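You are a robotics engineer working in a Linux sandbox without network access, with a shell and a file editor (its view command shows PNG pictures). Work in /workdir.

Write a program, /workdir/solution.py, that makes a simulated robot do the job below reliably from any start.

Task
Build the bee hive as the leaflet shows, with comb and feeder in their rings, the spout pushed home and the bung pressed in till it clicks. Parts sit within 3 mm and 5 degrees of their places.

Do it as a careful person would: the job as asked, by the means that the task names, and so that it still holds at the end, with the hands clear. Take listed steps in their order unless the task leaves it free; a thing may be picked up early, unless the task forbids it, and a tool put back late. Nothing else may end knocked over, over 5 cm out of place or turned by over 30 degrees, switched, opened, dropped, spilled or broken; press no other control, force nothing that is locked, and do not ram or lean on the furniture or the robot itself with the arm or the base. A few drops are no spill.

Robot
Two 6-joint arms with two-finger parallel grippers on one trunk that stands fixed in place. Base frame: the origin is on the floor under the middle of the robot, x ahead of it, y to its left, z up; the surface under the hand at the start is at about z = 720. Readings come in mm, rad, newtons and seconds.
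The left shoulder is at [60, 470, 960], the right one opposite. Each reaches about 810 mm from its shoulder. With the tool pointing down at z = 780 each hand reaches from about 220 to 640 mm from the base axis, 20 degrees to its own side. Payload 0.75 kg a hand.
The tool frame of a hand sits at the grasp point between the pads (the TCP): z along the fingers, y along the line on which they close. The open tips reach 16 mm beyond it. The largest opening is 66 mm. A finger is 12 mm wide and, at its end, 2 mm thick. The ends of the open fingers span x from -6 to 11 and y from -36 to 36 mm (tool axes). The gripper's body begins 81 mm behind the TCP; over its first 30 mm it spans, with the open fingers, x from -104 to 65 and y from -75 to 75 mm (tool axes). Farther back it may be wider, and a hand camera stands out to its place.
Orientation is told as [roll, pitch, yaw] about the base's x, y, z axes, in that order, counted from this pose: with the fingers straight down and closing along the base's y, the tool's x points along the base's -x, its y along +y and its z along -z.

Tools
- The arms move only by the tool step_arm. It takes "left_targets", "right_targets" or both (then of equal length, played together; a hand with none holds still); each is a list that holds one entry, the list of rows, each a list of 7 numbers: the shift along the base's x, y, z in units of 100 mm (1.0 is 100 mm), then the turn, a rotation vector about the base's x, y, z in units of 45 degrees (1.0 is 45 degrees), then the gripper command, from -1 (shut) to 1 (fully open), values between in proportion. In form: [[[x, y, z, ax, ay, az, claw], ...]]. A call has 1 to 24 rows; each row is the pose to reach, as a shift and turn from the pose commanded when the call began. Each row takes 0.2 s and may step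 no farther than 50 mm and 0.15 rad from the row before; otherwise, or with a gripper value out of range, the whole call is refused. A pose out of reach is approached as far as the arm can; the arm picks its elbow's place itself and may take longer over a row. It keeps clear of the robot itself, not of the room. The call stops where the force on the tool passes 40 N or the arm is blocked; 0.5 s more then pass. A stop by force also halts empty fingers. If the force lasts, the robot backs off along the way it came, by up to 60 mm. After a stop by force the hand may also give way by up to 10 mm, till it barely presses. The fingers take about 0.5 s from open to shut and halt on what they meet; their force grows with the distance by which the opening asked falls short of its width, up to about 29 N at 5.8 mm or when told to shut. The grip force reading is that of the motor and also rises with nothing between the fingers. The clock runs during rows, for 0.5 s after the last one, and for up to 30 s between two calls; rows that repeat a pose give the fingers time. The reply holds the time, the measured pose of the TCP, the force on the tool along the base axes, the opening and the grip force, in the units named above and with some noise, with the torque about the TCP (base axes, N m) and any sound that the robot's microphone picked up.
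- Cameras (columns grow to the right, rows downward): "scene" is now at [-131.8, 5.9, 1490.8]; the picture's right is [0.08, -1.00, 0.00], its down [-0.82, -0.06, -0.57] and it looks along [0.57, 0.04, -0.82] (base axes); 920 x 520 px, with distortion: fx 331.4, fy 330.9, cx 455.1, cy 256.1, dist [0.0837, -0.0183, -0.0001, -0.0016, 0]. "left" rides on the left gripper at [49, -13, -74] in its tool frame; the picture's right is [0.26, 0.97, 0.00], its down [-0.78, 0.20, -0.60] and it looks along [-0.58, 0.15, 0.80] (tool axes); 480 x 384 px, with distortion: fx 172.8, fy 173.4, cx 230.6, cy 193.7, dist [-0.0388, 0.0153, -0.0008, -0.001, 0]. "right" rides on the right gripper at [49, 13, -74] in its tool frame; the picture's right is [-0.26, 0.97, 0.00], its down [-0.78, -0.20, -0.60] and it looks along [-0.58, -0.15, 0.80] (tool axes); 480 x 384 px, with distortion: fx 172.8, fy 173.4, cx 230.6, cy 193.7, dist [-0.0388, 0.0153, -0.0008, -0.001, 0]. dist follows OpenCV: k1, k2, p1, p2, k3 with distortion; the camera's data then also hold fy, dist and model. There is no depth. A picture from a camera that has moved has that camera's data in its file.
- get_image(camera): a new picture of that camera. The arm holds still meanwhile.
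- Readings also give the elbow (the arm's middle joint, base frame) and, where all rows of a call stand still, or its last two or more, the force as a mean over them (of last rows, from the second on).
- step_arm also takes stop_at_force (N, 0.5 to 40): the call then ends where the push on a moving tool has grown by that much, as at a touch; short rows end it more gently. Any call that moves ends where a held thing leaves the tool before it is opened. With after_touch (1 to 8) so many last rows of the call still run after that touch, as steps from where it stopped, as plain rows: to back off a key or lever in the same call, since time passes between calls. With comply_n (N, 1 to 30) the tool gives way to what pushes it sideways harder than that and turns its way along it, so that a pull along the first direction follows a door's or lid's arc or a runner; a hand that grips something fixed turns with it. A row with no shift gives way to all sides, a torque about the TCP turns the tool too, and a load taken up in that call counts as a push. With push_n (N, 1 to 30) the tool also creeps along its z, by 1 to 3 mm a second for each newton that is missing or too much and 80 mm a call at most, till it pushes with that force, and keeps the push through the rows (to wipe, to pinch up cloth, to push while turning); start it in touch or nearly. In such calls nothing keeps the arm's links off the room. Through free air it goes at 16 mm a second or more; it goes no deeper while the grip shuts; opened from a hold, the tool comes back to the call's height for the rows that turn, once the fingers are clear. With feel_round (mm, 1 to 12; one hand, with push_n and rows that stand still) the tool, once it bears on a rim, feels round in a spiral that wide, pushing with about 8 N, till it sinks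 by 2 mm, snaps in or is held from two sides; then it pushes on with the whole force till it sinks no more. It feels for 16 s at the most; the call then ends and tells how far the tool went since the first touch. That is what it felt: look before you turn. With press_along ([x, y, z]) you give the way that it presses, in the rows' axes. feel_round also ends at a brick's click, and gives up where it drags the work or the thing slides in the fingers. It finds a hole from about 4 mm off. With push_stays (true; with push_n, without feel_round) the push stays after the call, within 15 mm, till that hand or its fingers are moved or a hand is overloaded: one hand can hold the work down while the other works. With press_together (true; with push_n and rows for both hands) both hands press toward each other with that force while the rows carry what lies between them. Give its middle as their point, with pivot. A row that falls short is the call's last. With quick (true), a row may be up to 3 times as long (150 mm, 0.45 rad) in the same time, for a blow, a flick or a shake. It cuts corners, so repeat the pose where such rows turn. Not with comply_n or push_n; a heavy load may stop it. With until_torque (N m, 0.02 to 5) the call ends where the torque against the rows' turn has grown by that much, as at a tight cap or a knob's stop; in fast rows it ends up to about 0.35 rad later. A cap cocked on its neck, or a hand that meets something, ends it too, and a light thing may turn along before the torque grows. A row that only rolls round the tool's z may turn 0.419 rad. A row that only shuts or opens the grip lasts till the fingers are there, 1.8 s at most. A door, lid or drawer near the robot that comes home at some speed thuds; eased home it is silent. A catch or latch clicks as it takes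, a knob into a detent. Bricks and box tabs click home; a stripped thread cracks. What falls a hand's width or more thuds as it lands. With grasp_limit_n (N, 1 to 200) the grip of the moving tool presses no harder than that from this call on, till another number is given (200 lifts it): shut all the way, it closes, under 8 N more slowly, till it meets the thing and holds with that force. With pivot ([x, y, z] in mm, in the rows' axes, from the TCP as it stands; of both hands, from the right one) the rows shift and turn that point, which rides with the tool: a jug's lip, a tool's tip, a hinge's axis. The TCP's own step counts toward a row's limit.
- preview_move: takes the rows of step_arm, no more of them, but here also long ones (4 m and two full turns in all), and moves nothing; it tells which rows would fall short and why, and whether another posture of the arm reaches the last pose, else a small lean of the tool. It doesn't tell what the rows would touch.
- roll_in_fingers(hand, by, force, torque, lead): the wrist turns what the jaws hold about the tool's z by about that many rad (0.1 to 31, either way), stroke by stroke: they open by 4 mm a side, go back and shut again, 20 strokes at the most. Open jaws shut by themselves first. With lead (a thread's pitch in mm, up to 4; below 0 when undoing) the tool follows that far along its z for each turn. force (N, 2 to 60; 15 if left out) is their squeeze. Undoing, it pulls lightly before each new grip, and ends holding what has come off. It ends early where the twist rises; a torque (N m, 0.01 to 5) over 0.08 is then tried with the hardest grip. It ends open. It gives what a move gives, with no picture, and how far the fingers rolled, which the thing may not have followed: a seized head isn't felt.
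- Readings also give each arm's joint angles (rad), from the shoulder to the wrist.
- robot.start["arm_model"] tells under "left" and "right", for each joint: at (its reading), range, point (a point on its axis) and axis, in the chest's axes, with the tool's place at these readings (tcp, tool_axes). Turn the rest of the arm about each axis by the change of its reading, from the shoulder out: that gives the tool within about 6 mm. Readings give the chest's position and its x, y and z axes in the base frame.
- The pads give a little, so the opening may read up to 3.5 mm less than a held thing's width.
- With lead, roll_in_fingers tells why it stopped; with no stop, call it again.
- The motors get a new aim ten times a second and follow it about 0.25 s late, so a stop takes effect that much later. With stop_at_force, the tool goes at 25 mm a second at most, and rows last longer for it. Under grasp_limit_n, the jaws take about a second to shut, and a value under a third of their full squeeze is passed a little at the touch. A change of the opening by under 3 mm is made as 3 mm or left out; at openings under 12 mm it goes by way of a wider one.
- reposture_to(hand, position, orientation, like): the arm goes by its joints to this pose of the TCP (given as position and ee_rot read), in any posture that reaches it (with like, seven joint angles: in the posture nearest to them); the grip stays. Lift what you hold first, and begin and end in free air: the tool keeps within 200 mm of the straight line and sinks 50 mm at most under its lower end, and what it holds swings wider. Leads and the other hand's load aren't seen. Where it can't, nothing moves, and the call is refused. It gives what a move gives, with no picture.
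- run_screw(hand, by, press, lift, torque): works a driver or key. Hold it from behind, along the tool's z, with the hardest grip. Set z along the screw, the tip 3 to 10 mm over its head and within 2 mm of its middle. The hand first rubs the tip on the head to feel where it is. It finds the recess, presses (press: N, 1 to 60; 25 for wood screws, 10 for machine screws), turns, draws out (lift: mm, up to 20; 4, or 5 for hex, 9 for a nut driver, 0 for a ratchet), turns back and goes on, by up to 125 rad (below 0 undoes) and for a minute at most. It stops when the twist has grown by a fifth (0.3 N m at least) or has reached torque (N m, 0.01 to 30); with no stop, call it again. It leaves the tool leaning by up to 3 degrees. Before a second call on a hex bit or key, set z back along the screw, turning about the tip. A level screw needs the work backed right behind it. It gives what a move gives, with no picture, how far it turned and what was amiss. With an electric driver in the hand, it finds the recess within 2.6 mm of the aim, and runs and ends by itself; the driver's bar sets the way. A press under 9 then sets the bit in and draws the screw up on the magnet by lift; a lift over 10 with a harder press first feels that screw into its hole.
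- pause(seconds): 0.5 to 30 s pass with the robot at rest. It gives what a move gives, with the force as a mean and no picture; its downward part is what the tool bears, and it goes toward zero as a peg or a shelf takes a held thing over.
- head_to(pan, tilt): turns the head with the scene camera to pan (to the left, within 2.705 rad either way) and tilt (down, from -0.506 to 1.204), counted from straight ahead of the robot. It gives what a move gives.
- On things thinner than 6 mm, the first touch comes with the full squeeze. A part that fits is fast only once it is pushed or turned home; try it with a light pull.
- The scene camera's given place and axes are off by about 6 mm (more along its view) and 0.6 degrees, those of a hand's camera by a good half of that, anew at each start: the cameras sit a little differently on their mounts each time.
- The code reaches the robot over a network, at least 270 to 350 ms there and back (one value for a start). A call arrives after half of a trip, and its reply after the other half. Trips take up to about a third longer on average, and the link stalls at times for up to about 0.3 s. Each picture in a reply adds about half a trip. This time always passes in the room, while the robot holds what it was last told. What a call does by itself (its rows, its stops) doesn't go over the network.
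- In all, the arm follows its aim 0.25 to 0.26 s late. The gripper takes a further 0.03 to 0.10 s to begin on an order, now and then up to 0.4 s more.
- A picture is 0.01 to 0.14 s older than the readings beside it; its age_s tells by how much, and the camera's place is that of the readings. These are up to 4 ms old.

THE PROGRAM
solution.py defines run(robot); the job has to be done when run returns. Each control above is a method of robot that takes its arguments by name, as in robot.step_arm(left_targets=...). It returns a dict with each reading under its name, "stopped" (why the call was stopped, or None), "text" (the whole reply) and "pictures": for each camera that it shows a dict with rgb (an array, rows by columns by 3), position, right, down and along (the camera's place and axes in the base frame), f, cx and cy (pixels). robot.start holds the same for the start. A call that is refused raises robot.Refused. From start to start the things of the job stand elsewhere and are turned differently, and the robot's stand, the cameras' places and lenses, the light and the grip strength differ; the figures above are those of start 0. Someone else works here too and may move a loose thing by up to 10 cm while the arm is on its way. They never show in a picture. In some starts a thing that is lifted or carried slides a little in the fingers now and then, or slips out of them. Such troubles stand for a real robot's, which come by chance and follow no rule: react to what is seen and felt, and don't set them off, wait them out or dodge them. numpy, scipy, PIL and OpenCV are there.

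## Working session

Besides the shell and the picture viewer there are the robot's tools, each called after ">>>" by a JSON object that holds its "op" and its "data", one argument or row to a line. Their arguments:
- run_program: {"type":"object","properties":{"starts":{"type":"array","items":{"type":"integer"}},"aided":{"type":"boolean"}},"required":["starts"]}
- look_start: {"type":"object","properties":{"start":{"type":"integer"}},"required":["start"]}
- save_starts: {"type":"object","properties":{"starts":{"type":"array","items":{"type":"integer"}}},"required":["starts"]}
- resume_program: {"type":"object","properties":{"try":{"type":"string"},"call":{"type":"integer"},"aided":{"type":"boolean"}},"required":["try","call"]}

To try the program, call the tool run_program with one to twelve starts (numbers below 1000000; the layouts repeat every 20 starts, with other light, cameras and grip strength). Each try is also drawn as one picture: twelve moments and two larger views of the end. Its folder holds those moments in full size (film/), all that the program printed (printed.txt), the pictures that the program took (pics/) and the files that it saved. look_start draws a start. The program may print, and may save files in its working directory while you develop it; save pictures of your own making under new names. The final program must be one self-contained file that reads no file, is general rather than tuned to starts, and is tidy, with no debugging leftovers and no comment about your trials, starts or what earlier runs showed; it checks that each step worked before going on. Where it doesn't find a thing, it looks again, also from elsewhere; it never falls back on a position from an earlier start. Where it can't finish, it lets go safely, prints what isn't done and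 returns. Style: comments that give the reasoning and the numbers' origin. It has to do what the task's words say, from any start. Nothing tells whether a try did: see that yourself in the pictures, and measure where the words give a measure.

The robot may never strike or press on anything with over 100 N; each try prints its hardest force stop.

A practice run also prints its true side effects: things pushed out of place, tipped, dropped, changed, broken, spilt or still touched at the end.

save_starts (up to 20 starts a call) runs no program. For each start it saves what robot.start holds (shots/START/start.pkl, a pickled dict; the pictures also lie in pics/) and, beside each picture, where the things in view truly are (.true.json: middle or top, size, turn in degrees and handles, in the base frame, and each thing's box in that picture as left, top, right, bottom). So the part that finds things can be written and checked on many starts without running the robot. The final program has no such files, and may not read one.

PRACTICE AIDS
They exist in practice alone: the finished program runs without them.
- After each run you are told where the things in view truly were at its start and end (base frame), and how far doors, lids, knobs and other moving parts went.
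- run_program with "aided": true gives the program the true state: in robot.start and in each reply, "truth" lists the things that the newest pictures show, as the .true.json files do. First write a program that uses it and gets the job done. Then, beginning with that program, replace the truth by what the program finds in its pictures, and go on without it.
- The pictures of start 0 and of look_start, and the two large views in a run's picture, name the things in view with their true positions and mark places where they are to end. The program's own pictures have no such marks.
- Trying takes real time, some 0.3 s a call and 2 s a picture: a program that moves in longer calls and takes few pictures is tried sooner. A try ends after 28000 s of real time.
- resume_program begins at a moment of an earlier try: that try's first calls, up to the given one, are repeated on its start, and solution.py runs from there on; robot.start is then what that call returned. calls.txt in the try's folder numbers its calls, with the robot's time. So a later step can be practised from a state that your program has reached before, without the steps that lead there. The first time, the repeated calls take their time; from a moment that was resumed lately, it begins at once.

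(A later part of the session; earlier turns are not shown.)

View /workdir/dev/v.png

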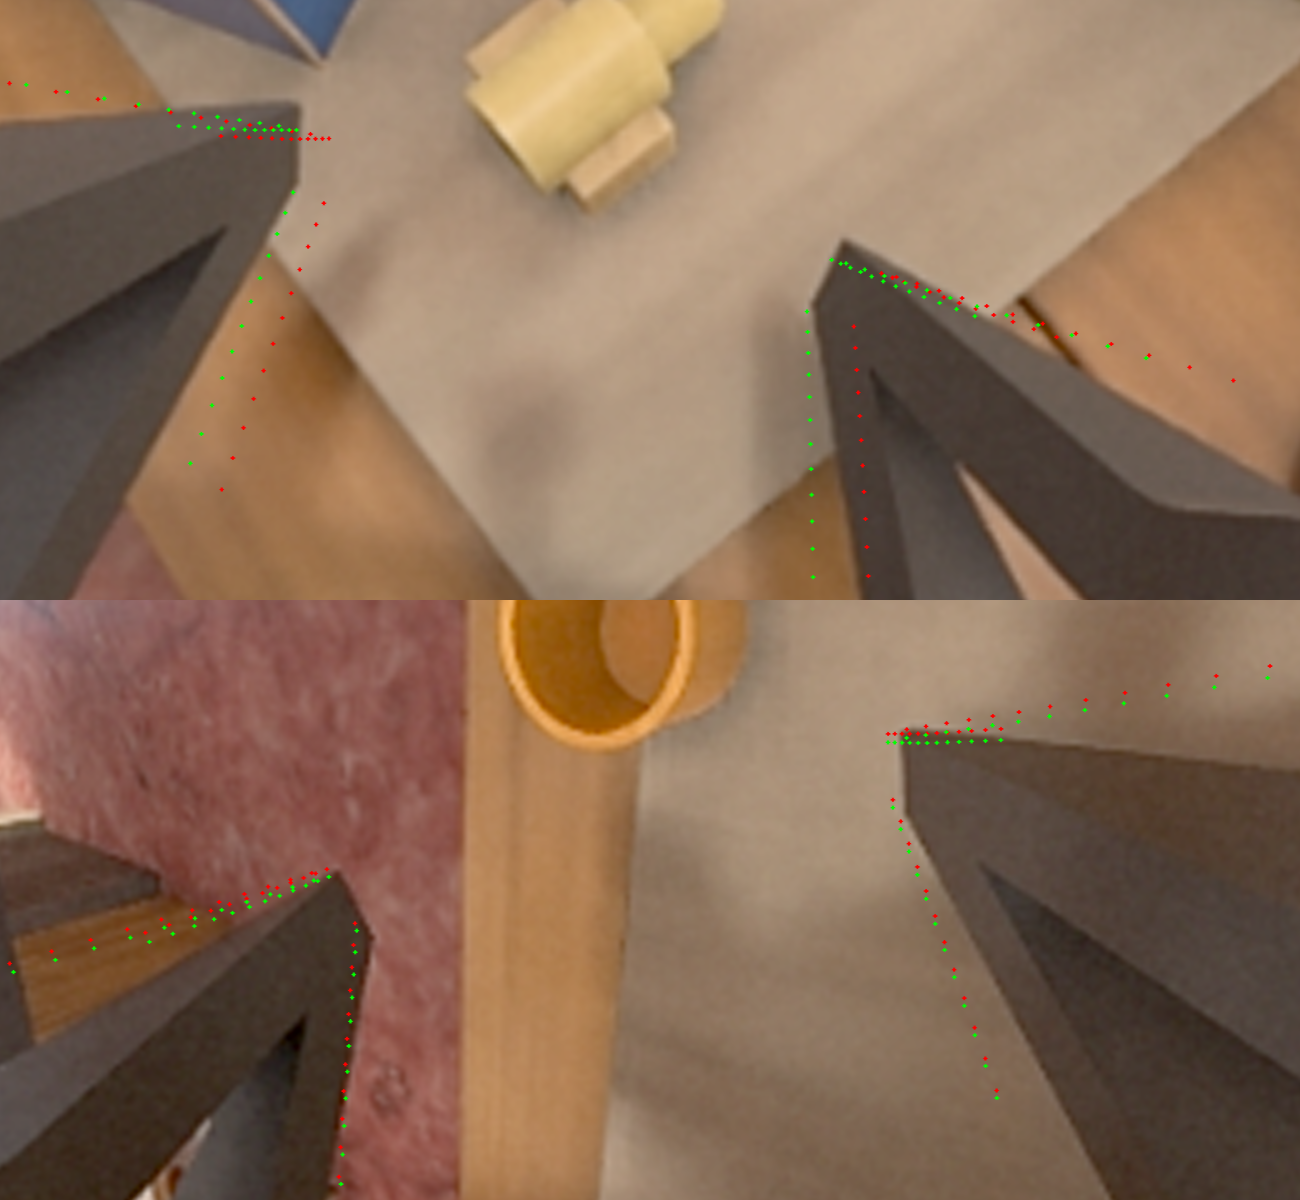

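```bash
cd /workdir/dev; cat > f1.py <<'E'
from lib import *
from scipy.optimize import least_squares
# corner A (camera side), corner B, ends of the pad edge and of the back edge
def model(p,o=33):
    A=np.array([p[0],o+p[1],p[2]]); B=np.array([p[3],o+p[4],p[5]]); A2=A+[p[6],p[7],-36]; B2=B+[p[8],p[9],-20]
    rows=[]
    for s in (-1,1):
        m=np.array([1,s,1]); 
        for a,b,n in ((A,B,8),(A,A2,12),(B,B2,8)):
            t=np.linspace(0,1,n+2)[1:-1,None]; rows.append(np.c_[(a+t*(b-a))*m,np.tile(unit((b-a)*m),(n,1))])
    return np.vstack(rows)
pics=[]
for s in range(20):
    st,_=shot(s)
    for side in SIDES:
        p=Picture(side,st['pictures'][side]); pics.append((p,inv(inv(read_pose(st,side))@p.told)))
def proj(pic,T,rows):
    uv=pic.pixels(apply(T,rows[:,:3])); al=unit(pic.pixels(apply(T,rows[:,:3]+.2*rows[:,3:]))-uv); return uv,al[:,::-1]*(-1,1)
p=np.array([6.5,0,16,-3,0,16,9,0,-6,7.])
if __name__=='__main__':
  xs=np.zeros((len(pics),6)); rng=np.random.default_rng(0)
  sig=np.r_[3,3,3,[.35*DEG]*3]
  def TT(i,x): return nudge(x)@pics[i][1]
  def contrast(i,x,rows):
    pic=pics[i][0]; uv,n=proj(pic,TT(i,x),rows); sg=np.r_[[1]*8,[1]*12,[-1]*8,[-1]*8,[-1]*12,[1]*8]
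    d=np.log(pic.sample((uv+2*n)[:,None]).mean(2)[:,0]+10)-np.log(pic.sample((uv-2*n)[:,None]).mean(2)[:,0]+10)
    return d
  d=contrast(0,xs[0],model(p)); 
  for it in range(6):
    rows=model(p); obs=[]
    for i,(pic,T) in enumerate(pics):
        if it<3:
            c=[xs[i]]+[xs[i]*(it>0)+np.r_[rng.normal(size=3)*(2.5 if it==0 else 1),0,0,0] for k in range(600 if it==0 else 150)]
            xs[i]=max(c,key=lambda x:np.minimum(np.abs(contrast(i,x,rows)),.8).sum())
        uv,n=proj(pic,TT(i,xs[i]),rows); off,w=pic.edge_offsets(uv,n,[5,4,3,2,1.5,1.5][it]); obs.append((uv+off[:,None]*n,n,w))
    def res(v):
        rows=model(v[:10]); X_=v[10:].reshape(-1,6)
        return np.r_[np.concatenate([((pic.pixels(apply(TT(i,X_[i]),rows[:,:3]))-obs[i][0])*obs[i][1]).sum(1)*obs[i][2]/.3 for i,(pic,T) in enumerate(pics)]),(X_/sig).ravel(),v[1]/.05,(v[4]-.5)/1,(v[5]-v[2])/2,(v[7])/3,(v[8]+6)/5]
    r=least_squares(res,np.r_[p,xs.ravel()],loss='soft_l1',max_nfev=8,x_scale=np.r_[np.ones(10),np.tile(sig,len(pics))]); p=r.x[:10]; xs=r.x[10:].reshape(-1,6)
    print(p,'rms px',np.median(np.abs(r.fun[:56*40]))*.3,'sd',xs.std(0)*np.r_[1,1,1,57,57,57],'mean',xs.mean(0)*np.r_[1,1,1,57,57,57],flush=True)
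  tiles=[]
  for i in (0,1,6,7,14,15,22,23):
    pic=pics[i][0]; k=4; im=cv2.resize(np.clip((pic.rgb[:,:,::-1]/255)**.6*255,0,255).astype(np.uint8),None,fx=k,fy=k,interpolation=cv2.INTER_CUBIC)
    for u in proj(pic,TT(i,xs[i]),model(p))[0]: cv2.circle(im,tuple(int(round(a*8)) for a in (u+.5)*k-.5),10,(0,255,0),-1,cv2.LINE_AA,3)
    tiles.append(im[125*k:225*k,125*k:345*k])
  cv2.imwrite('v.png',np.vstack([np.hstack(tiles[i:i+2]) for i in (0,2,4)])); print(xs[14:16])
E
time python3 f1.py
```

```text
[ 6.31  0.16 16.26 -4.9  -0.7  14.63 11.12 -0.01 -3.49  8.93] rms px 0.42803130547865764 sd [2.32 2.5  3.19 0.04 0.03 0.1 ] mean [-0.27 -1.42 -1.68 -0.02 -0.    0.  ]
[ 6.03  0.1  16.59 -5.46 -0.9  13.64 10.13  4.94 -2.41 10.31] rms px 0.21136023817683292 sd [2.21 2.62 3.54 0.05 0.03 0.17] mean [-0.19 -1.51 -1.84 -0.04 -0.    0.01]
[ 5.77  0.13 16.77 -5.45 -0.96 13.21  9.96  6.96 -2.15 10.49] rms px 0.24647212349682304 sd [2.22 2.57 3.53 0.05 0.03 0.22] mean [-0.19 -1.61 -2.07 -0.05 -0.    0.01]
[ 6.48  0.44 17.17 -6.1   0.09 15.26  8.2  12.61 -1.71 10.37] rms px 0.11493819060184668 sd [2.28 2.68 3.6  0.18 0.08 0.24] mean [-0.12 -0.98 -0.86 -0.03 -0.04 -0.03]
[ 7.13  0.01 16.23 -5.48 -0.27 14.56  7.68 14.35 -1.25 10.05] rms px 0.09958155454088691 sd [2.2  2.6  3.59 0.21 0.09 0.25] mean [-0.11 -0.75 -1.04 -0.02 -0.03 -0.04]
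[ 8.37 -0.   15.79 -4.24 -0.29 13.98  7.56 14.69 -1.42 10.42] rms px 0.09521160705736285 sd [2.12 2.59 3.58 0.23 0.13 0.25] mean [-0.13 -0.04  0.06 -0.   -0.02 -0.03]
[[-4.35 -3.49  4.01  0.   -0.    0.  ]
 [ 1.64  0.09  1.29 -0.    0.    0.  ]]/workdir/dev/f1.py:26: RuntimeWarning: invalid value encountered in log
  d=np.log(pic.sample((uv+2*n)[:,None]).mean(2)[:,0]+10)-np.log(pic.sample((uv-2*n)[:,None]).mean(2)[:,0]+10)

real	0m24.213s
user	0m30.473s
sys	0m0.399s
```

View /workdir/dev/v.png

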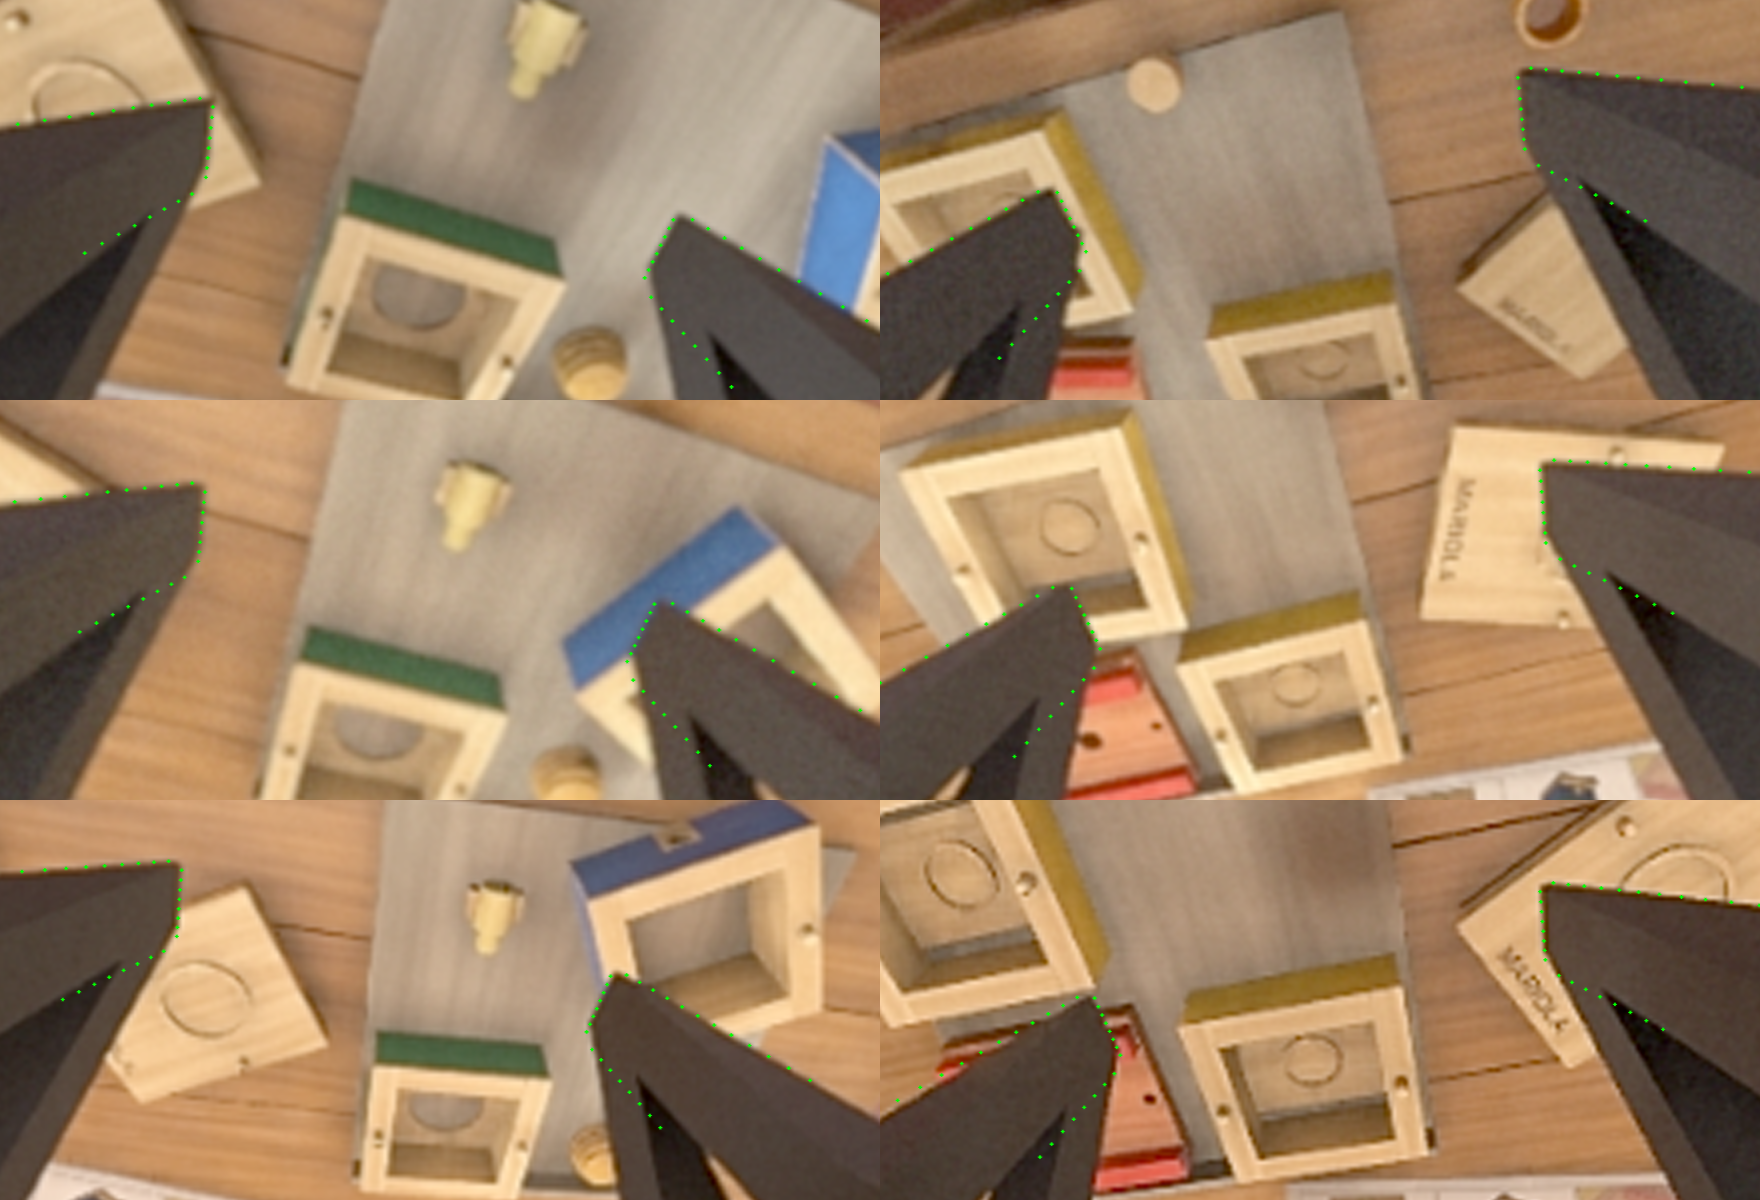

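```bash
cd /workdir/dev; sed -i 's/p=np.array(\[6.5,0,16,-3,0,16,9,0,-6,7.\])/p=np.array([8.4,0,16,-3.8,0,16,7.6,14.7,-5,0.])/; s/(v\[4\]-.5)\/1,(v\[5\]-v\[2\])\/2,(v\[7\])\/3,(v\[8\]+6)\/5/v[4]\/.05,(v[5]-v[2])\/.1,v[9]\/.5/; s/for it in range(6)/for it in range(8)/; s/\[5,4,3,2,1.5,1.5\]/[5,4,3,2,1.5,1.5,1.5,1.5]/; s/max_nfev=8/max_nfev=25/' f1.py; time python3 f1.py 2>/dev/null; python3 -c "
import cv2; im=cv2.imread('v.png'); cv2.imwrite('v.png',im[:400])"
```

```text
[ 8.7  -0.01 16.04 -1.58 -0.   15.72  7.59 14.53 -6.4   1.47] rms px 0.08863679260943011 sd [2.13 2.63 3.35 0.2  0.22 0.38] mean [ 0.   -0.09  0.24 -0.02 -0.1  -0.02]
[ 8.64  0.06 16.07 -1.55 -0.1  15.67  7.59 14.59 -6.29  1.52] rms px 0.07993896396150403 sd [2.13 2.68 3.46 0.18 0.16 0.4 ] mean [-0.06 -0.11  0.27 -0.02 -0.08 -0.02]
[ 8.65  0.07 16.06 -1.53 -0.11 15.66  7.59 14.59 -6.25  1.51] rms px 0.07820930171535342 sd [2.13 2.66 3.47 0.19 0.2  0.4 ] mean [-0.05 -0.1   0.28 -0.02 -0.07 -0.02]
[ 8.65  0.07 16.06 -1.52 -0.11 15.67  7.62 14.51 -6.27  1.51] rms px 0.07075066071920441 sd [2.14 2.66 3.48 0.19 0.19 0.41] mean [-0.07 -0.1   0.29 -0.02 -0.07 -0.02]
[ 8.64  0.07 16.07 -1.51 -0.11 15.67  7.65 14.43 -6.24  1.5 ] rms px 0.07018772825956054 sd [2.16 2.64 3.48 0.19 0.21 0.4 ] mean [-0.07 -0.1   0.29 -0.02 -0.07 -0.02]
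[ 8.65  0.07 16.06 -1.51 -0.11 15.69  7.65 14.42 -6.23  1.49] rms px 0.07143420191578426 sd [2.18 2.64 3.48 0.19 0.23 0.4 ] mean [-0.06 -0.1   0.29 -0.02 -0.07 -0.02]
[ 8.65  0.07 16.06 -1.5  -0.11 15.68  7.65 14.44 -6.24  1.49] rms px 0.07117636433315962 sd [2.16 2.64 3.48 0.19 0.21 0.4 ] mean [-0.07 -0.1   0.29 -0.02 -0.07 -0.02]
[ 8.65  0.07 16.06 -1.51 -0.11 15.7   7.65 14.43 -6.23  1.49] rms px 0.07025866895968202 sd [2.18 2.64 3.48 0.18 0.23 0.4 ] mean [-0.07 -0.09  0.29 -0.02 -0.07 -0.02]
[[-4.36 -2.93  3.76  0.   -0.    0.  ]
 [ 1.87  0.93  1.27 -0.    0.   -0.01]]
real	0m43.175s
user	0m55.359s
sys	0m0.302s
```

View /workdir/dev/v.png

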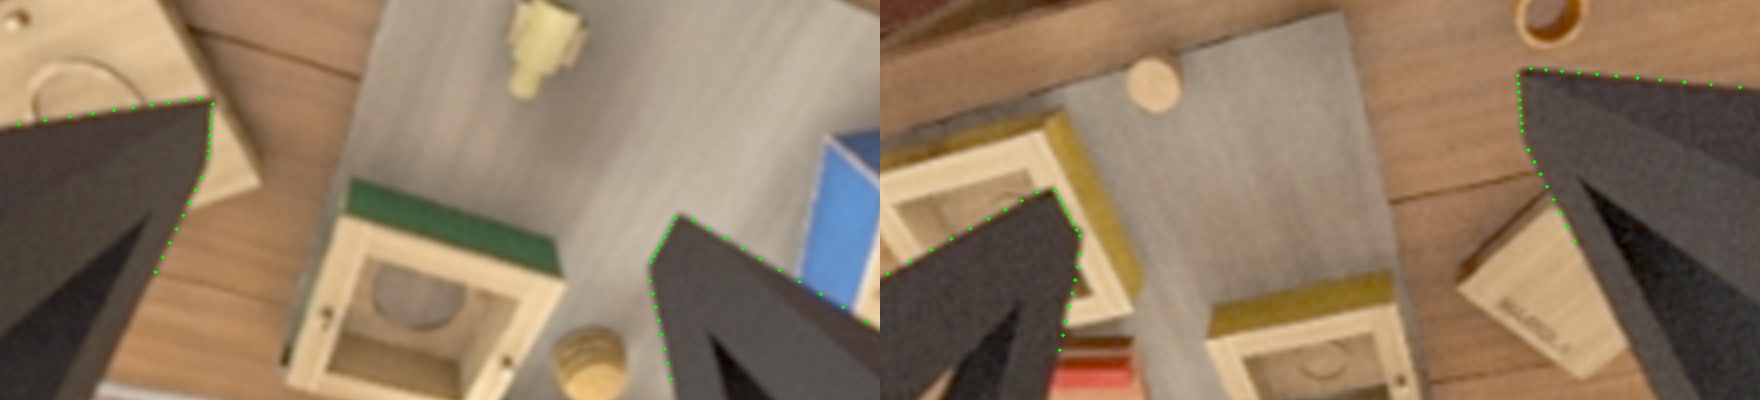

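```bash
cd /workdir; cat > dev/ed.py <<'E'
def sub(f,a,b,n=1):
    p='/workdir/'+(f if '/' in f else 'src/'+f); s=open(p).read(); assert s.count(a)>=1 and (n==0 or s.count(a)==n),(f,s.count(a),a[:60]); open(p,'w').write(s.replace(a,b))
def span(f,a,b,new):
    p='/workdir/'+(f if '/' in f else 'src/'+f); s=open(p).read(); i=s.index(a); j=s.index(b,i) if b else len(s); open(p,'w').write(s[:i]+new+s[j:])
E
cd dev; python3 - <<'E'
from ed import *
sub('b_shapes.py',"""    'straw': ((-106.7, 0.85, 4.7), (1.8, 0.14, 0.45)),
""","""    'straw': ((-106.7, 0.85, 4.7), (1.8, 0.14, 0.45)),
    'black': ((0, 0.2, 3.3), (1000, 0.25, 0.6)),
""")
sub('b_shapes.py',"""# A tint is""",'''def fingertips_shape():
    """The open fingers' outlines in the tool's frame, as the hands' cameras see them."""
    edges, dark = [], []
    for s in (-1, 1):
        a, b = np.array([8.65, s * 33.1, 16.05]), np.array([-1.5, s * 32.9, 15.7])
        edges += [line(a, b, step=1.3), line(a, a + (7.65, s * 14.45, -36), step=3),
                  line(b, b + (-6.25, s * 1.5, -20), step=2.5)]
        dark += [(3.5 + x * (3 + 0.2 * k), s * 33, 14 - k) for x in (-1, 1) for k in (0, 6, 12)]
    return Shape([box(0, 1, 0, 1, -200, -199)], edges, [('black', spots(np.array(dark), -Z))])


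# A tint is''')
sub('b_shapes.py',"BOARDS = (","FINGERTIPS = fingertips_shape()\nBOARDS = (")
sub('d_arm.py',"its middle is at x = 2.5","its middle is at x = 3")
sub('d_arm.py',"[-20, 19, 19], [0, 10.5, 8.5], [16, 4, 2]]","[-20, 17, 19], [0, 10, 8.5], [16, 5.2, 2]]")
sub('d_arm.py',"FINGER_X, FULL_OPENING = 2.5, 66.0","FINGER_X, FULL_OPENING = 3.0, 66.0")
sub('e_world.py',"return Sight(picture, SHAPES[name], Solids([(view @ T, rows) for T, rows in groups]))","blockers = Solids([(view @ T, rows) for T, rows in groups])\n        return Sight(picture, SHAPES.get(name, FINGERTIPS), blockers)")
sub('e_world.py',"""tells whether it could.\"\"\"
        camera, shape, sight = f'{picture.camera} camera', SHAPES[name], self.sight(picture, name)
""","""tells whether it could.

        Given a hand's name it fits the open fingertips, which places that hand's camera.
        \"\"\"
        camera, sight = f'{picture.camera} camera', self.sight(picture, name)
        shape = sight.shape
""")
sub('e_world.py',"if self.parent[name] is None and picture.camera in SIDES:","if self.parent.get(name, name) is None and picture.camera in SIDES:")
sub('e_world.py',"""        return self.update(measure, R, gate=35)
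""","""        if name in SIDES:       # the fingertips' own outline is known no better than this
            R += spread(0.4, 0.3)
        return self.update(measure, R, gate=35)
""")
span('f_rig.py',"# Friction leaves","STIFFNESS","")
sub('f_rig.py',"def strain(q):",'''def slack(side, q):
    """Sag and play of the joints, in rad.

    At rest the command minus the reading is the sag plus or minus the play, by
    the way the joint last moved. Both grow with the weight that a joint bears.
    """
    load = (norm(links(side, q)[0][3, :2] - SHOULDER[side][:2]) / 550) ** 2
    return (np.array([0, -4 - 14 * load, -13, 0, 0, 0]) * 1e-3,
            np.array([5, 5 + 11 * load, 10, 3, 4, 4]) * 1e-3)


def strain(q):''')
span('f_rig.py',"        self.lead = {side","    def take(",'''        self.asked = dict.fromkeys(SIDES, FULL_OPENING)
        self.aim, self.trim, self.mount = {}, {}, {}
        self.take(robot.start)
        for side in SIDES:
            q = self.world.q[side]
            # aim is the commanded posture, trim the part of the lag that slack() misses.
            self.aim[side], self.trim[side] = q + slack(side, q)[0], np.zeros(6)
            self.mount[side] = inv(forward(side, q)) @ Picture(side, robot.start['pictures'][side]).told
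            self.world.put(f'{side} camera', side, self.mount[side], spread(3, 0.3))

''')
span('f_rig.py',"    def command(","    def slide(",'''    def command(self, side, commands, hold=0, **options):
        """Plays commanded postures as rows. A stop ends it with a Setback."""
        rows = []
        for q in commands:
            rows += sweep(side, rows[-1] if rows else self.aim[side], q, 44)
        rows += rows[-1:] * hold
        claw = 2 * self.asked[side] / FULL_OPENING - 1
        while rows:
            chunk, rows, A = rows[:24], rows[24:], forward(side, self.aim[side])
            poses = [forward(side, q) for q in chunk]
            targets = [np.r_[(T[:3, 3] - A[:3, 3]) / 100,
                             rotvec(T[:3, :3] @ A[:3, :3].T) / (45 * DEG), claw].tolist() for T in poses]
            self.take(self.robot.step_arm(**{f'{side}_targets': [targets]}, **options))
            self.aim[side] = chunk[-1]
            short = distance_apart(poses[-1], forward(side, self.world.q[side])) > 60
            if self.reply['stopped'] or short:
                self.aim[side] = self.world.q[side]     # as the robot does after a stop
                raise Setback(f'the {side} arm stopped: {self.reply["stopped"] or "out of reach"}')

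    def drive(self, side, path, free=True, hold=0):
        """Follows postures, one a row, each joint's command leading by its sag and play.

        Where nothing can hold the hand back (free), the lag that remains mends the trim.
        """
        start = q = self.world.q[side]
        sag, play = slack(side, q)
        way = np.clip((self.aim[side] - q - sag - self.trim[side]) / play, -1, 1)
        commands = []
        for target in path - self.world.error(side):
            moves = np.abs(target - q) > 4e-4
            way = np.where(moves, np.sign(target - q), way)
            if not commands:    # all joints take up their play first, to set off together
                commands.append(q + sag + self.trim[side] + way * play)
            self.trim[side] *= np.exp(-np.abs(target - q).max())
            q = np.where(moves, target, q)
            sag, play = slack(side, q)
            commands.append(q + sag + self.trim[side] + way * play)
        self.command(side, commands, hold)
        if free:
            self.trim[side] += 0.4 * (q - self.world.q[side]) * (q != start)

    def grip(self, side, opening, force=200):
        self.asked[side] = opening
        self.command(side, [self.aim[side]], hold=2, grasp_limit_n=force)

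''')
sub('f_rig.py',", hold=1, play=0.85 * PLAY)",", hold=1)")
sub('g_job.py',"""        self.take(self.robot.head_to(pan=0.0, tilt=0.8))
""","""        self.take(self.robot.head_to(pan=0.0, tilt=0.8))
        for side in SIDES:
            self.world.track(self.picture(side), side)
""")
sub('dev/wrap.py',"lead=self.lead[side].copy()","aim=self.aim[side].copy(), trim=self.trim[side].copy()")
sub('dev/wrap.py',"_cmd = Rig.command","""_drv = Rig.drive
def drv(self, side, path, *a, **k):
    e = dict(kind='drive', n=CALLS[0], side=side, q0=self.world.q[side].copy(), aim0=self.aim[side].copy(), trim=self.trim[side].copy(), path=path - self.world.error(side), held=self.held(side), free=(a[0] if a else k.get('free', True)))
    try: return _drv(self, side, path, *a, **k)
    finally: e.update(q1=self.world.q[side].copy(), aim1=self.aim[side].copy()); LOG.append(e)
Rig.drive = drv
_cmd = Rig.command""")
sub('dev/mock.py',"built.PLAY[:]=0;","built.slack=lambda s,q:(np.zeros(6),np.full(6,1e-9));")
E
cat > x2.py <<'E'

def survey(self):
    world=self.world; rng=np.random.default_rng(int(self.robot.start['left_position'][0]*10))
    self.take(self.robot.head_to(pan=0.0, tilt=0.8))
    for side in SIDES: self.world.track(self.picture(side), side); note(twist(inv(self.mount[side])@world.local[side+' camera']))
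    for side in SIDES: self.park(side)
    for side in SIDES:
        for k in range(7):
            while True:
                T=shift(rng.uniform(330,590),-MIRROR[side]*rng.uniform(-100,450),rng.uniform(890,960))@turn(Z,rng.uniform(0,360))@turn(Y,rng.uniform(0,25))@DOWN@turn(Z,rng.uniform(0,360))
                if max(strain(inverse(side,shift(0,0,z)@T)) for z in (0,-60))<1: break
            self.travel(side,inverse(side,T))
            d=unit(np.r_[rng.normal(size=2),0])
            for v,step in ((-30*Z,12),(-15*Z,6),(3*d,3),(-8*Z,3),(-3*d,3),(25*Z,12)):
                self.slide(side,shift(*v)@world.pose(side),step)
        self.park(side)
    raise KeyboardInterrupt
Job.survey=survey
E
python3 mk.py 2 x2.py
```

```text
(no output)
```

>>> {"op": "run_program", "data": {
  "starts": [7,12,3],
  "aided": true
}}

```text
start 7: the program ran to its end; ended at 228 s after 108 calls; force stops 0; side effects: none; picture: runs/013_start7/film.png
truly, at the start (base frame, mm): hive floor middle [507.0, -41.0, 738.0], turned 29.0 degrees; wax comb middle [603.0, 289.0, 744.0], turned 19.0 degrees; blue brood frame middle [395.0, 275.0, 763.0], turned -60.0 degrees; entrance spout middle [414.0, 150.0, 739.0], turned -87.0 degrees; green riser frame middle [576.0, 154.0, 756.0], turned -87.0 degrees; yellow honey frame middle [570.0, -235.0, 753.0], turned -90.0 degrees; yellow honey frame middle [412.0, -395.0, 753.0], turned -90.0 degrees; orange feeder middle [345.0, -194.0, 742.0], turned 92.0 degrees; hive lid middle [570.0, -395.0, 744.0], turned -90.0 degrees; cork bung middle [310.0, -392.0, 734.0], turned -150.0 degrees; honey board middle [495.0, -315.0, 735.0], turned -90.0 degrees; brood board middle [497.0, 230.0, 735.0], turned -87.0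 degrees
truly, at the end (base frame, mm): hive floor middle [507.0, -41.0, 738.0], turned 29.0 degrees; wax comb middle [603.0, 289.0, 744.0], turned 19.0 degrees; blue brood frame middle [395.0, 275.0, 763.0], turned -60.0 degrees; entrance spout middle [414.0, 150.0, 739.0], turned -87.0 degrees; green riser frame middle [576.0, 154.0, 756.0], turned -87.0 degrees; yellow honey frame middle [570.0, -235.0, 753.0], turned -90.0 degrees; yellow honey frame middle [412.0, -395.0, 753.0], turned -90.0 degrees; orange feeder middle [345.0, -194.0, 742.0], turned 92.0 degrees; hive lid middle [570.0, -395.0, 744.0], turned -90.0 degrees; cork bung middle [310.0, -392.0, 734.0], turned -150.0 degrees; corn mill crank middle [510.0, -729.0, 905.0], turned to -0.0 degrees (shut 0.0, open 360.0); honey board middle [495.0, -315.0, 735.0], turned -90.0 degrees
truly, parts that move: corn mill crank turns from 0 (shut) to 360 (open) degrees: -0 at the start, -0 to -0 on the way, -0 at the end
real 147 s, cpu 2 s, calls 108 | [3] [-1.88 -1.02 -1.31  0.   -0.    0.  ]

start 12: the program ran to its end; ended at 257 s after 112 calls; force stops 0; side effects: none; picture: runs/013_start12/film.png
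truly, at the start (base frame, mm): hive floor middle [553.0, -52.0, 738.0], turned -80.0 degrees; wax comb middle [628.0, 258.0, 744.0], turned 99.0 degrees; blue brood frame middle [412.0, 363.0, 762.0], turned 93.0 degrees; entrance spout middle [425.0, 120.0, 739.0], turned -91.0 degrees; green riser frame middle [587.0, 113.0, 756.0], turned -91.0 degrees; yellow honey frame middle [402.0, -293.0, 753.0], turned 161.0 degrees; yellow honey frame middle [398.0, -559.0, 753.0], turned 87.0 degrees; orange feeder middle [366.0, -121.0, 734.0], turned 28.0 degrees; hive lid middle [563.0, -482.0, 744.0], turned -90.0 degrees; cork bung middle [565.0, -191.0, 734.0], turned -162.0 degrees; honey board middle [487.0, -403.0, 735.0], turned -90.0 degrees; brood board middle [513.0, 194.0, 735.0], turned -91.0 degrees
truly, at the end (base frame, mm): hive floor middle [553.0, -52.0, 738.0], turned -80.0 degrees; wax comb middle [628.0, 258.0, 744.0], turned 99.0 degrees; blue brood frame middle [412.0, 363.0, 762.0], turned 93.0 degrees; entrance spout middle [425.0, 120.0, 739.0], turned -91.0 degrees; green riser frame middle [587.0, 113.0, 756.0], turned -91.0 degrees; yellow honey frame middle [402.0, -293.0, 753.0], turned 161.0 degrees; yellow honey frame middle [398.0, -559.0, 753.0], turned 87.0 degrees; orange feeder middle [366.0, -121.0, 734.0], turned 28.0 degrees; hive lid middle [563.0, -482.0, 744.0], turned -90.0 degrees; cork bung middle [565.0, -191.0, 734.0], turned -162.0 degrees; honey board middle [487.0, -403.0, 735.0], turned -90.0 degrees; corn mill crank middle [510.0, -779.0, 905.0], turned to -0.0 degrees (shut 0.0, open 360.0)
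truly, parts that move: corn mill crank turns from 0 (shut) to 360 (open) degrees: -0 at the start, -0 to -0 on the way, -0 at the end
real 165 s, cpu 2 s, calls 112 | [3] [ 1.31 -5.39 -3.29  0.    0.    0.  ]

start 3: the program ran to its end; ended at 224 s after 107 calls; force stops 0; side effects: none; picture: runs/013_start3/film.png
truly, at the start (base frame, mm): hive floor middle [496.0, -38.0, 738.0], turned -20.0 degrees; wax comb middle [564.0, 322.0, 744.0], turned -179.0 degrees; blue brood frame middle [440.0, 357.0, 763.0], turned -118.0 degrees; entrance spout middle [399.0, 191.0, 739.0], turned -90.0 degrees; green riser frame middle [561.0, 186.0, 756.0], turned -90.0 degrees; yellow honey frame middle [566.0, -228.0, 753.0], turned -90.0 degrees; yellow honey frame middle [410.0, -327.0, 753.0], turned -96.0 degrees; orange feeder middle [499.0, -491.0, 734.0], turned -118.0 degrees; hive lid middle [565.0, -388.0, 744.0], turned -90.0 degrees; cork bung middle [375.0, -82.0, 734.0], turned 140.0 degrees; brood board middle [486.0, 266.0, 735.0], turned -90.0 degrees; honey board middle [491.0, -307.0, 735.0], turned -90.0 degrees
truly, at the end (base frame, mm): hive floor middle [496.0, -38.0, 738.0], turned -20.0 degrees; wax comb middle [564.0, 322.0, 744.0], turned -179.0 degrees; blue brood frame middle [440.0, 357.0, 763.0], turned -118.0 degrees; entrance spout middle [399.0, 191.0, 739.0], turned -90.0 degrees; green riser frame middle [561.0, 186.0, 756.0], turned -90.0 degrees; yellow honey frame middle [566.0, -228.0, 753.0], turned -90.0 degrees; yellow honey frame middle [410.0, -327.0, 753.0], turned -96.0 degrees; orange feeder middle [499.0, -491.0, 734.0], turned -118.0 degrees; hive lid middle [565.0, -388.0, 744.0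], turned -90.0 degrees; cork bung middle [375.0, -82.0, 734.0], turned 140.0 degrees; corn mill crank middle [510.0, -729.0, 905.0], turned to -0.0 degrees (shut 0.0, open 360.0); honey board middle [491.0, -307.0, 735.0], turned -90.0 degrees
truly, parts that move: corn mill crank turns from 0 (shut) to 360 (open) degrees: -0 at the start, -0 to -0 on the way, -0 at the end
real 142 s, cpu 2 s, calls 107 | [3] [-1.05  0.23  4.15  0.   -0.    0.  ]
```

```bash
cd /workdir/dev; cat > d7.py <<'E'
from lib import *
import matplotlib; matplotlib.use('Agg'); import matplotlib.pyplot as plt
E
python3 d7.py 2>&1 | tail -1; cat plot.py | head -30
cat > d7.py <<'E'
from lib import *
np.set_printoptions(precision=1,suppress=True,linewidth=220,formatter={'float':lambda x:'%6.1f'%x})
D=[]
for r in ('013_start7','013_start12','013_start3'):
    L=[e for e in Run(r).log if e['kind']=='drive']
    for side in SIDES:
        k=0
        for e in L:
            if e['side']!=side: continue
            big=np.abs(e['path'][-1]-e['q0']).max()>.5; k=0 if big else k+1
            p=np.vstack([e['q0'],e['path']]); d=p[-1]-p[-2]
            T,A=forward(side,e['q1']),forward(side,p[-1]); load=(norm(links(side,e['q1'])[0][3,:2]-SHOULDER[side][:2])/550)**2
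            D.append(dict(r=r,side=side,k=k,err=T[:3,3]-A[:3,3],qerr=e['q1']-p[-1],d=d,tot=p[-1]-p[0],lag=e['aim1']-e['q1'],load=load,q=e['q1']))
pickle.dump(D,open('lag.pkl','wb'))
for k in range(7):
    E_=[x for x in D if x['k']==k]; print(k,len(E_),'err rms',np.sqrt((np.array([x['err'] for x in E_])**2).mean(0)),'mean',np.mean([x['err'] for x in E_],0),'overshoot mean',np.mean([x['qerr']*np.sign(x['d']) for x in E_],0)*1e3,'sd',np.std([x['qerr']*np.sign(x['d']) for x in E_],0)*1e3)
W,H=420,300; im=np.full((H*2,W*3,3),255,np.uint8)
cols={'013_start7':(200,0,0),'013_start12':(0,150,0),'013_start3':(0,0,220)}
for j in range(6):
    ox,oy=j%3*W,j//3*H; sc=3 if j in(1,2) else 7; c=oy+H//2-(40 if j in (1,2) else 0)
    for v in range(-40,41,10):
        if 0<c-v*sc-oy<H: cv2.line(im,(ox,c-v*sc),(ox+W-10,c-v*sc),(200,200,200) if v else (0,0,0)); cv2.putText(im,str(v),(ox,c-v*sc),0,.35,(0,0,0))
    for x in D:
        if x['k']==0 or abs(x['tot'][j])<3e-3: continue
        cv2.putText(im,'+' if x['d'][j]>0 else 'o',(int(ox+30+x['load']*330),int(c-x['lag'][j]*1e3*sc+4)),0,.35,cols[x['r']])
cv2.imwrite('v.png',im)
E
python3 d7.py
```

```text
ModuleNotFoundError: No module named 'matplotlib'
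import cv2,numpy as np
def plot(series,w=420,h=300,title='',dots=True):
    im=np.full((h,w,3),255,np.uint8); X=np.concatenate([s[0] for s in series]); Y=np.concatenate([s[1] for s in series])
    x0,x1,y0,y1=X.min(),X.max()+1e-9,Y.min(),Y.max()+1e-9
    f=lambda x,y:(int(40+(x-x0)/(x1-x0)*(w-50)),int(h-20-(y-y0)/(y1-y0)*(h-45)))
    cols=[(200,0,0),(0,0,220),(0,150,0),(150,0,150),(0,140,200),(0,0,0),(150,150,0)]
    for y in np.linspace(y0,y1,5): cv2.line(im,f(x0,y),f(x1,y),(225,)*3); cv2.putText(im,'%.1f'%y,(0,f(x0,y)[1]),0,.35,(0,0,0))
    for x in np.linspace(x0,x1,5): cv2.putText(im,'%.0f'%x,(f(x,y0)[0]-10,h-5),0,.35,(0,0,0))
    for k,(x,y) in enumerate(series):
        P=[f(a,b) for a,b in zip(x,y)]
        for a,b in zip(P,P[1:]): cv2.line(im,a,b,cols[k%7],1,cv2.LINE_AA)
        if dots:
            for a in P: cv2.circle(im,a,2,cols[k%7],-1)
    cv2.putText(im,title,(45,14),0,.45,(0,0,0)); return im
0 52 err rms [   1.1    1.5    1.7] mean [  -0.3    0.1   -0.9] overshoot mean [   1.1    1.7    1.2    0.2    2.9   -2.1] sd [   3.6    3.7    5.1    3.4    4.9    4.0]
1 40 err rms [   0.9    0.7    2.1] mean [  -0.4    0.1   -1.8] overshoot mean [   0.1    0.3    6.2    0.5    6.2    0.4] sd [   0.4    3.2    6.1    2.8    4.6    4.7]
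2 40 err rms [   0.5    0.4    1.5] mean [  -0.2    0.0   -1.2] overshoot mean [   0.1    0.9    2.9    0.5    3.1    1.4] sd [   0.3    2.1    3.6    1.5    2.8    2.3]
3 40 err rms [   0.9    0.8    0.7] mean [   0.5    0.1    0.1] overshoot mean [  -0.6    0.7    1.8    1.1    1.4    0.1] sd [   2.4    2.4    4.9    3.1    4.7    3.7]
4 40 err rms [   0.6    0.7    1.6] mean [  -0.3    0.2   -1.3] overshoot mean [   0.1    1.1    2.8    0.1    3.1    0.6] sd [   0.9    2.3    4.0    2.3    3.9    3.4]
5 40 err rms [   1.1    0.8    0.9] mean [   0.4   -0.0    0.3] overshoot mean [  -1.0    0.9    3.1    0.9    3.0    0.4] sd [   2.3    2.5    4.3    2.7    3.8    3.5]
6 40 err rms [   0.6    0.7    1.5] mean [   0.4   -0.2    1.3] overshoot mean [   0.2    1.2    2.7    2.1    2.6    0.6] sd [   0.9    3.2    5.4    2.6    5.2    3.4]
```

View /workdir/dev/v.png

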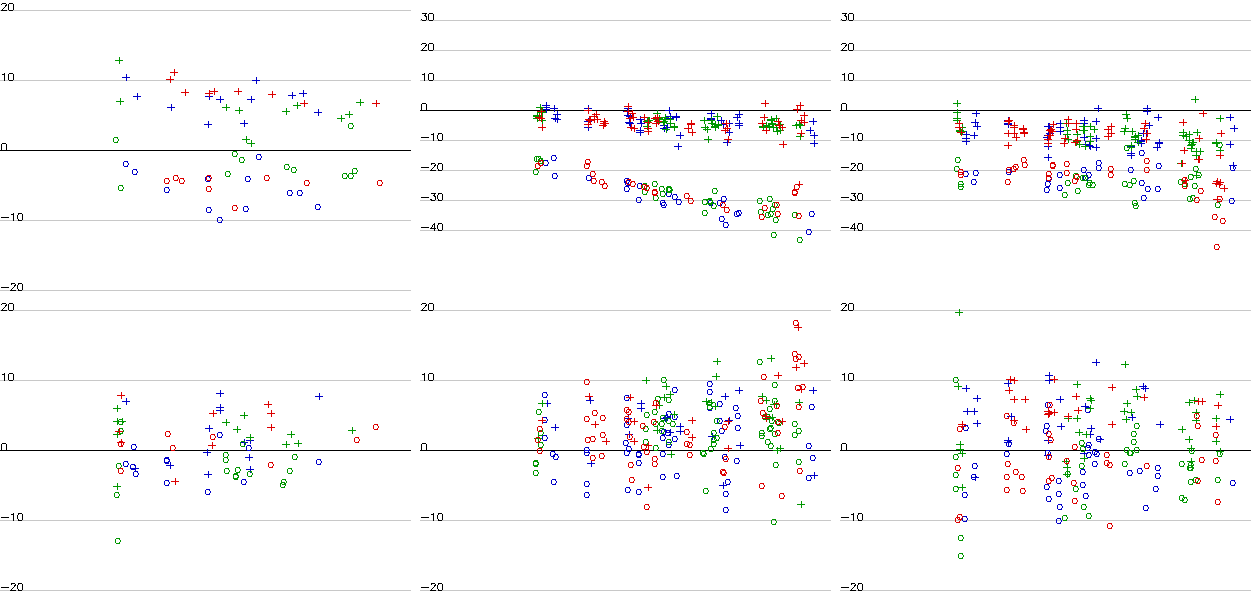

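```bash
cd /workdir/dev; python3 - <<'E'
from ed import *
span('f_rig.py',"    return (np.array([0, -4 - 14","def strain",'''    return (np.array([0, -5 - 15 * load, -12 - 4 * load, 0, 3, 0]) * 1e-3,
            np.array([5.5, 4 + 11 * load, 7, 2.3, 1.5, 3.3]) * 1e-3)


''')
span('g_job.py',"    if name == 'floor':     # by a peg","    if name == 'spout':",'''    if name == 'floor':     # by the ring's wall, only to drag it; the tips rest on the plate
        return [turn(Z, angle) @ grasp((0, 29.4, FLOOR_H + 8 + 0.08 * abs(lean)), azimuth, lean)
                for angle in range(0, 360, 20) for azimuth in (0, 180) for lean in LEANS[3:-3]], 4
''')
sub('g_job.py',"""            self.close_on(side, 'floor', G, 2 * PEG_R)
""","""            self.close_on(side, 'floor', G, 4)
""")
sub('g_job.py',"poses = [T @ G for T in course]","poses = [shift(0, 0, -1) @ T @ G for T in course]")
sub('g_job.py',"straight(side, A, B, 25)], hold=1)","straight(side, A, B, 25)], False, 1)")
sub('g_job.py',"self.grip(side, 30)","self.grip(side, 22)")
sub('g_job.py',"""        self.slide(side, T, 8)
        self.settle(side, T, world.pose(side)[:3, 3], (1, 1, 1))
""","""        if name == 'floor':     # its ring is so low that the tips have to feel the plate
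            self.slide(side, shift(0, 0, -2) @ T, 6, free=False)
        else:
            self.slide(side, T, 8)
            self.settle(side, T, world.pose(side)[:3, 3], (1.2, 1.2, 1.5))
""")
sub('g_job.py',"if not width - 6 < world.opening[side] < width + 3:","if not max(width - 6, 1) < world.opening[side] < width + 3:")
E
python3 mk.py 5
```

```text
(no output)
```

>>> {"op": "run_program", "data": {
  "starts": [7]
}}

```text
start 7: the program ran to its end; ended at 41 s after 15 calls; force stops 0; side effects: none; picture: runs/014_start7/film.png
truly, at the start (base frame, mm): hive floor middle [507.0, -41.0, 738.0], turned 29.0 degrees; wax comb middle [603.0, 289.0, 744.0], turned 19.0 degrees; blue brood frame middle [395.0, 275.0, 763.0], turned -60.0 degrees; entrance spout middle [414.0, 150.0, 739.0], turned -87.0 degrees; green riser frame middle [576.0, 154.0, 756.0], turned -87.0 degrees; yellow honey frame middle [570.0, -235.0, 753.0], turned -90.0 degrees; yellow honey frame middle [412.0, -395.0, 753.0], turned -90.0 degrees; orange feeder middle [345.0, -194.0, 742.0], turned 92.0 degrees; hive lid middle [570.0, -395.0, 744.0], turned -90.0 degrees; cork bung middle [310.0, -392.0, 734.0], turned -150.0 degrees; honey board middle [495.0, -315.0, 735.0], turned -90.0 degrees; brood board middle [497.0, 230.0, 735.0], turned -87.0 degrees
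truly, at the end (base frame, mm): hive floor middle [507.0, -41.0, 738.0], turned 29.0 degrees; wax comb middle [603.0, 289.0, 744.0], turned 19.0 degrees; blue brood frame middle [395.0, 275.0, 763.0], turned -60.0 degrees; entrance spout middle [414.0, 150.0, 739.0], turned -87.0 degrees; green riser frame middle [576.0, 154.0, 756.0], turned -87.0 degrees; yellow honey frame middle [570.0, -235.0, 753.0], turned -90.0 degrees; yellow honey frame middle [412.0, -395.0, 753.0], turned -90.0 degrees; orange feeder middle [345.0, -194.0, 742.0], turned 92.0 degrees; hive lid middle [570.0, -395.0, 744.0], turned -90.0 degrees; cork bung middle [310.0, -392.0, 734.0], turned -150.0 degrees; brood board middle [497.0, 230.0, 735.0], turned -87.0 degrees; corn mill crank middle [510.0, -729.0, 905.0], turned to -0.0 degrees (shut 0.0, open 360.0); honey board middle [495.0, -315.0, 735.0], turned -90.0 degrees
truly, parts that move: corn mill crank turns from 0 (shut) to 360 (open) degrees: -0 at the start, -0 to -0 on the way, -0 at the end
real 42 s, cpu 13 s, calls 15 | [15] END the comb is not where it seemed to be
```

```bash
cd /workdir; cat $(ls -d runs/* | tail -1)/notes.txt | grep -v " scene " | cut -c1-200
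```

```text
[0] === step 0 survey t=0 cpu=0
[2]   track left left ok met 0.84 share 1.00 chi 5 r [-0.8 -4.3  4.9] [0.2 0.2 0.2]
[3]   track right right ok met 0.75 share 1.00 chi 2 r [-2.2  1.5  0.4] [ 0.3 -0.1 -0.3]
[8]   track left blue frame ok met 0.67 share 0.95 chi 5 r [ -8.4 -12.6  -2.9] [-1.7 -1.6  6.4]
[10]   track left green frame ok met 0.62 share 0.97 chi 5 r [ 2.6  3.4 -0.3] [-0.7 -0.4  0.2]
[12]   track left floor ok met 0.58 share 0.91 chi 3 r [ 0.1  1.7 -0.8] [-0.2  0.6  0.5]
[15]   track left comb FAIL met 0.35 share 1.00 chi -1 r [0. 0. 0.] [0. 0. 0.]
[15]   search left comb [(0.56, [610.0, 296.0]), (0.56, [610.0, 296.0])]
[15]   track left comb FAIL met 0.34 share 1.00 chi -1 r [0. 0. 0.] [0. 0. 0.]
[15]   track left comb FAIL met 0.31 share 1.00 chi -1 r [0. 0. 0.] [0. 0. 0.]
[15]   track left comb FAIL met 0.31 share 1.00 chi -1 r [0. 0. 0.] [0. 0. 0.]
[15] SETBACK the comb is not where it seemed to be
[15] END the comb is not where it seemed to be
```

```bash
cd /workdir/dev; python3 rp.py 014 15; python3 -c "
import cv2; im=cv2.imread('v.png'); cv2.imwrite('v2.png',im[:480,:960])"; python3 rp.py 011 13 16 30;  python3 -c "
import cv2,numpy as np; a=cv2.imread('v2.png'); im=cv2.imread('v.png'); cv2.imwrite('v.png',np.hstack([a[:,:480],im[:480,480:],im[480:,:480]]))"
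```

```text
(no output)
```

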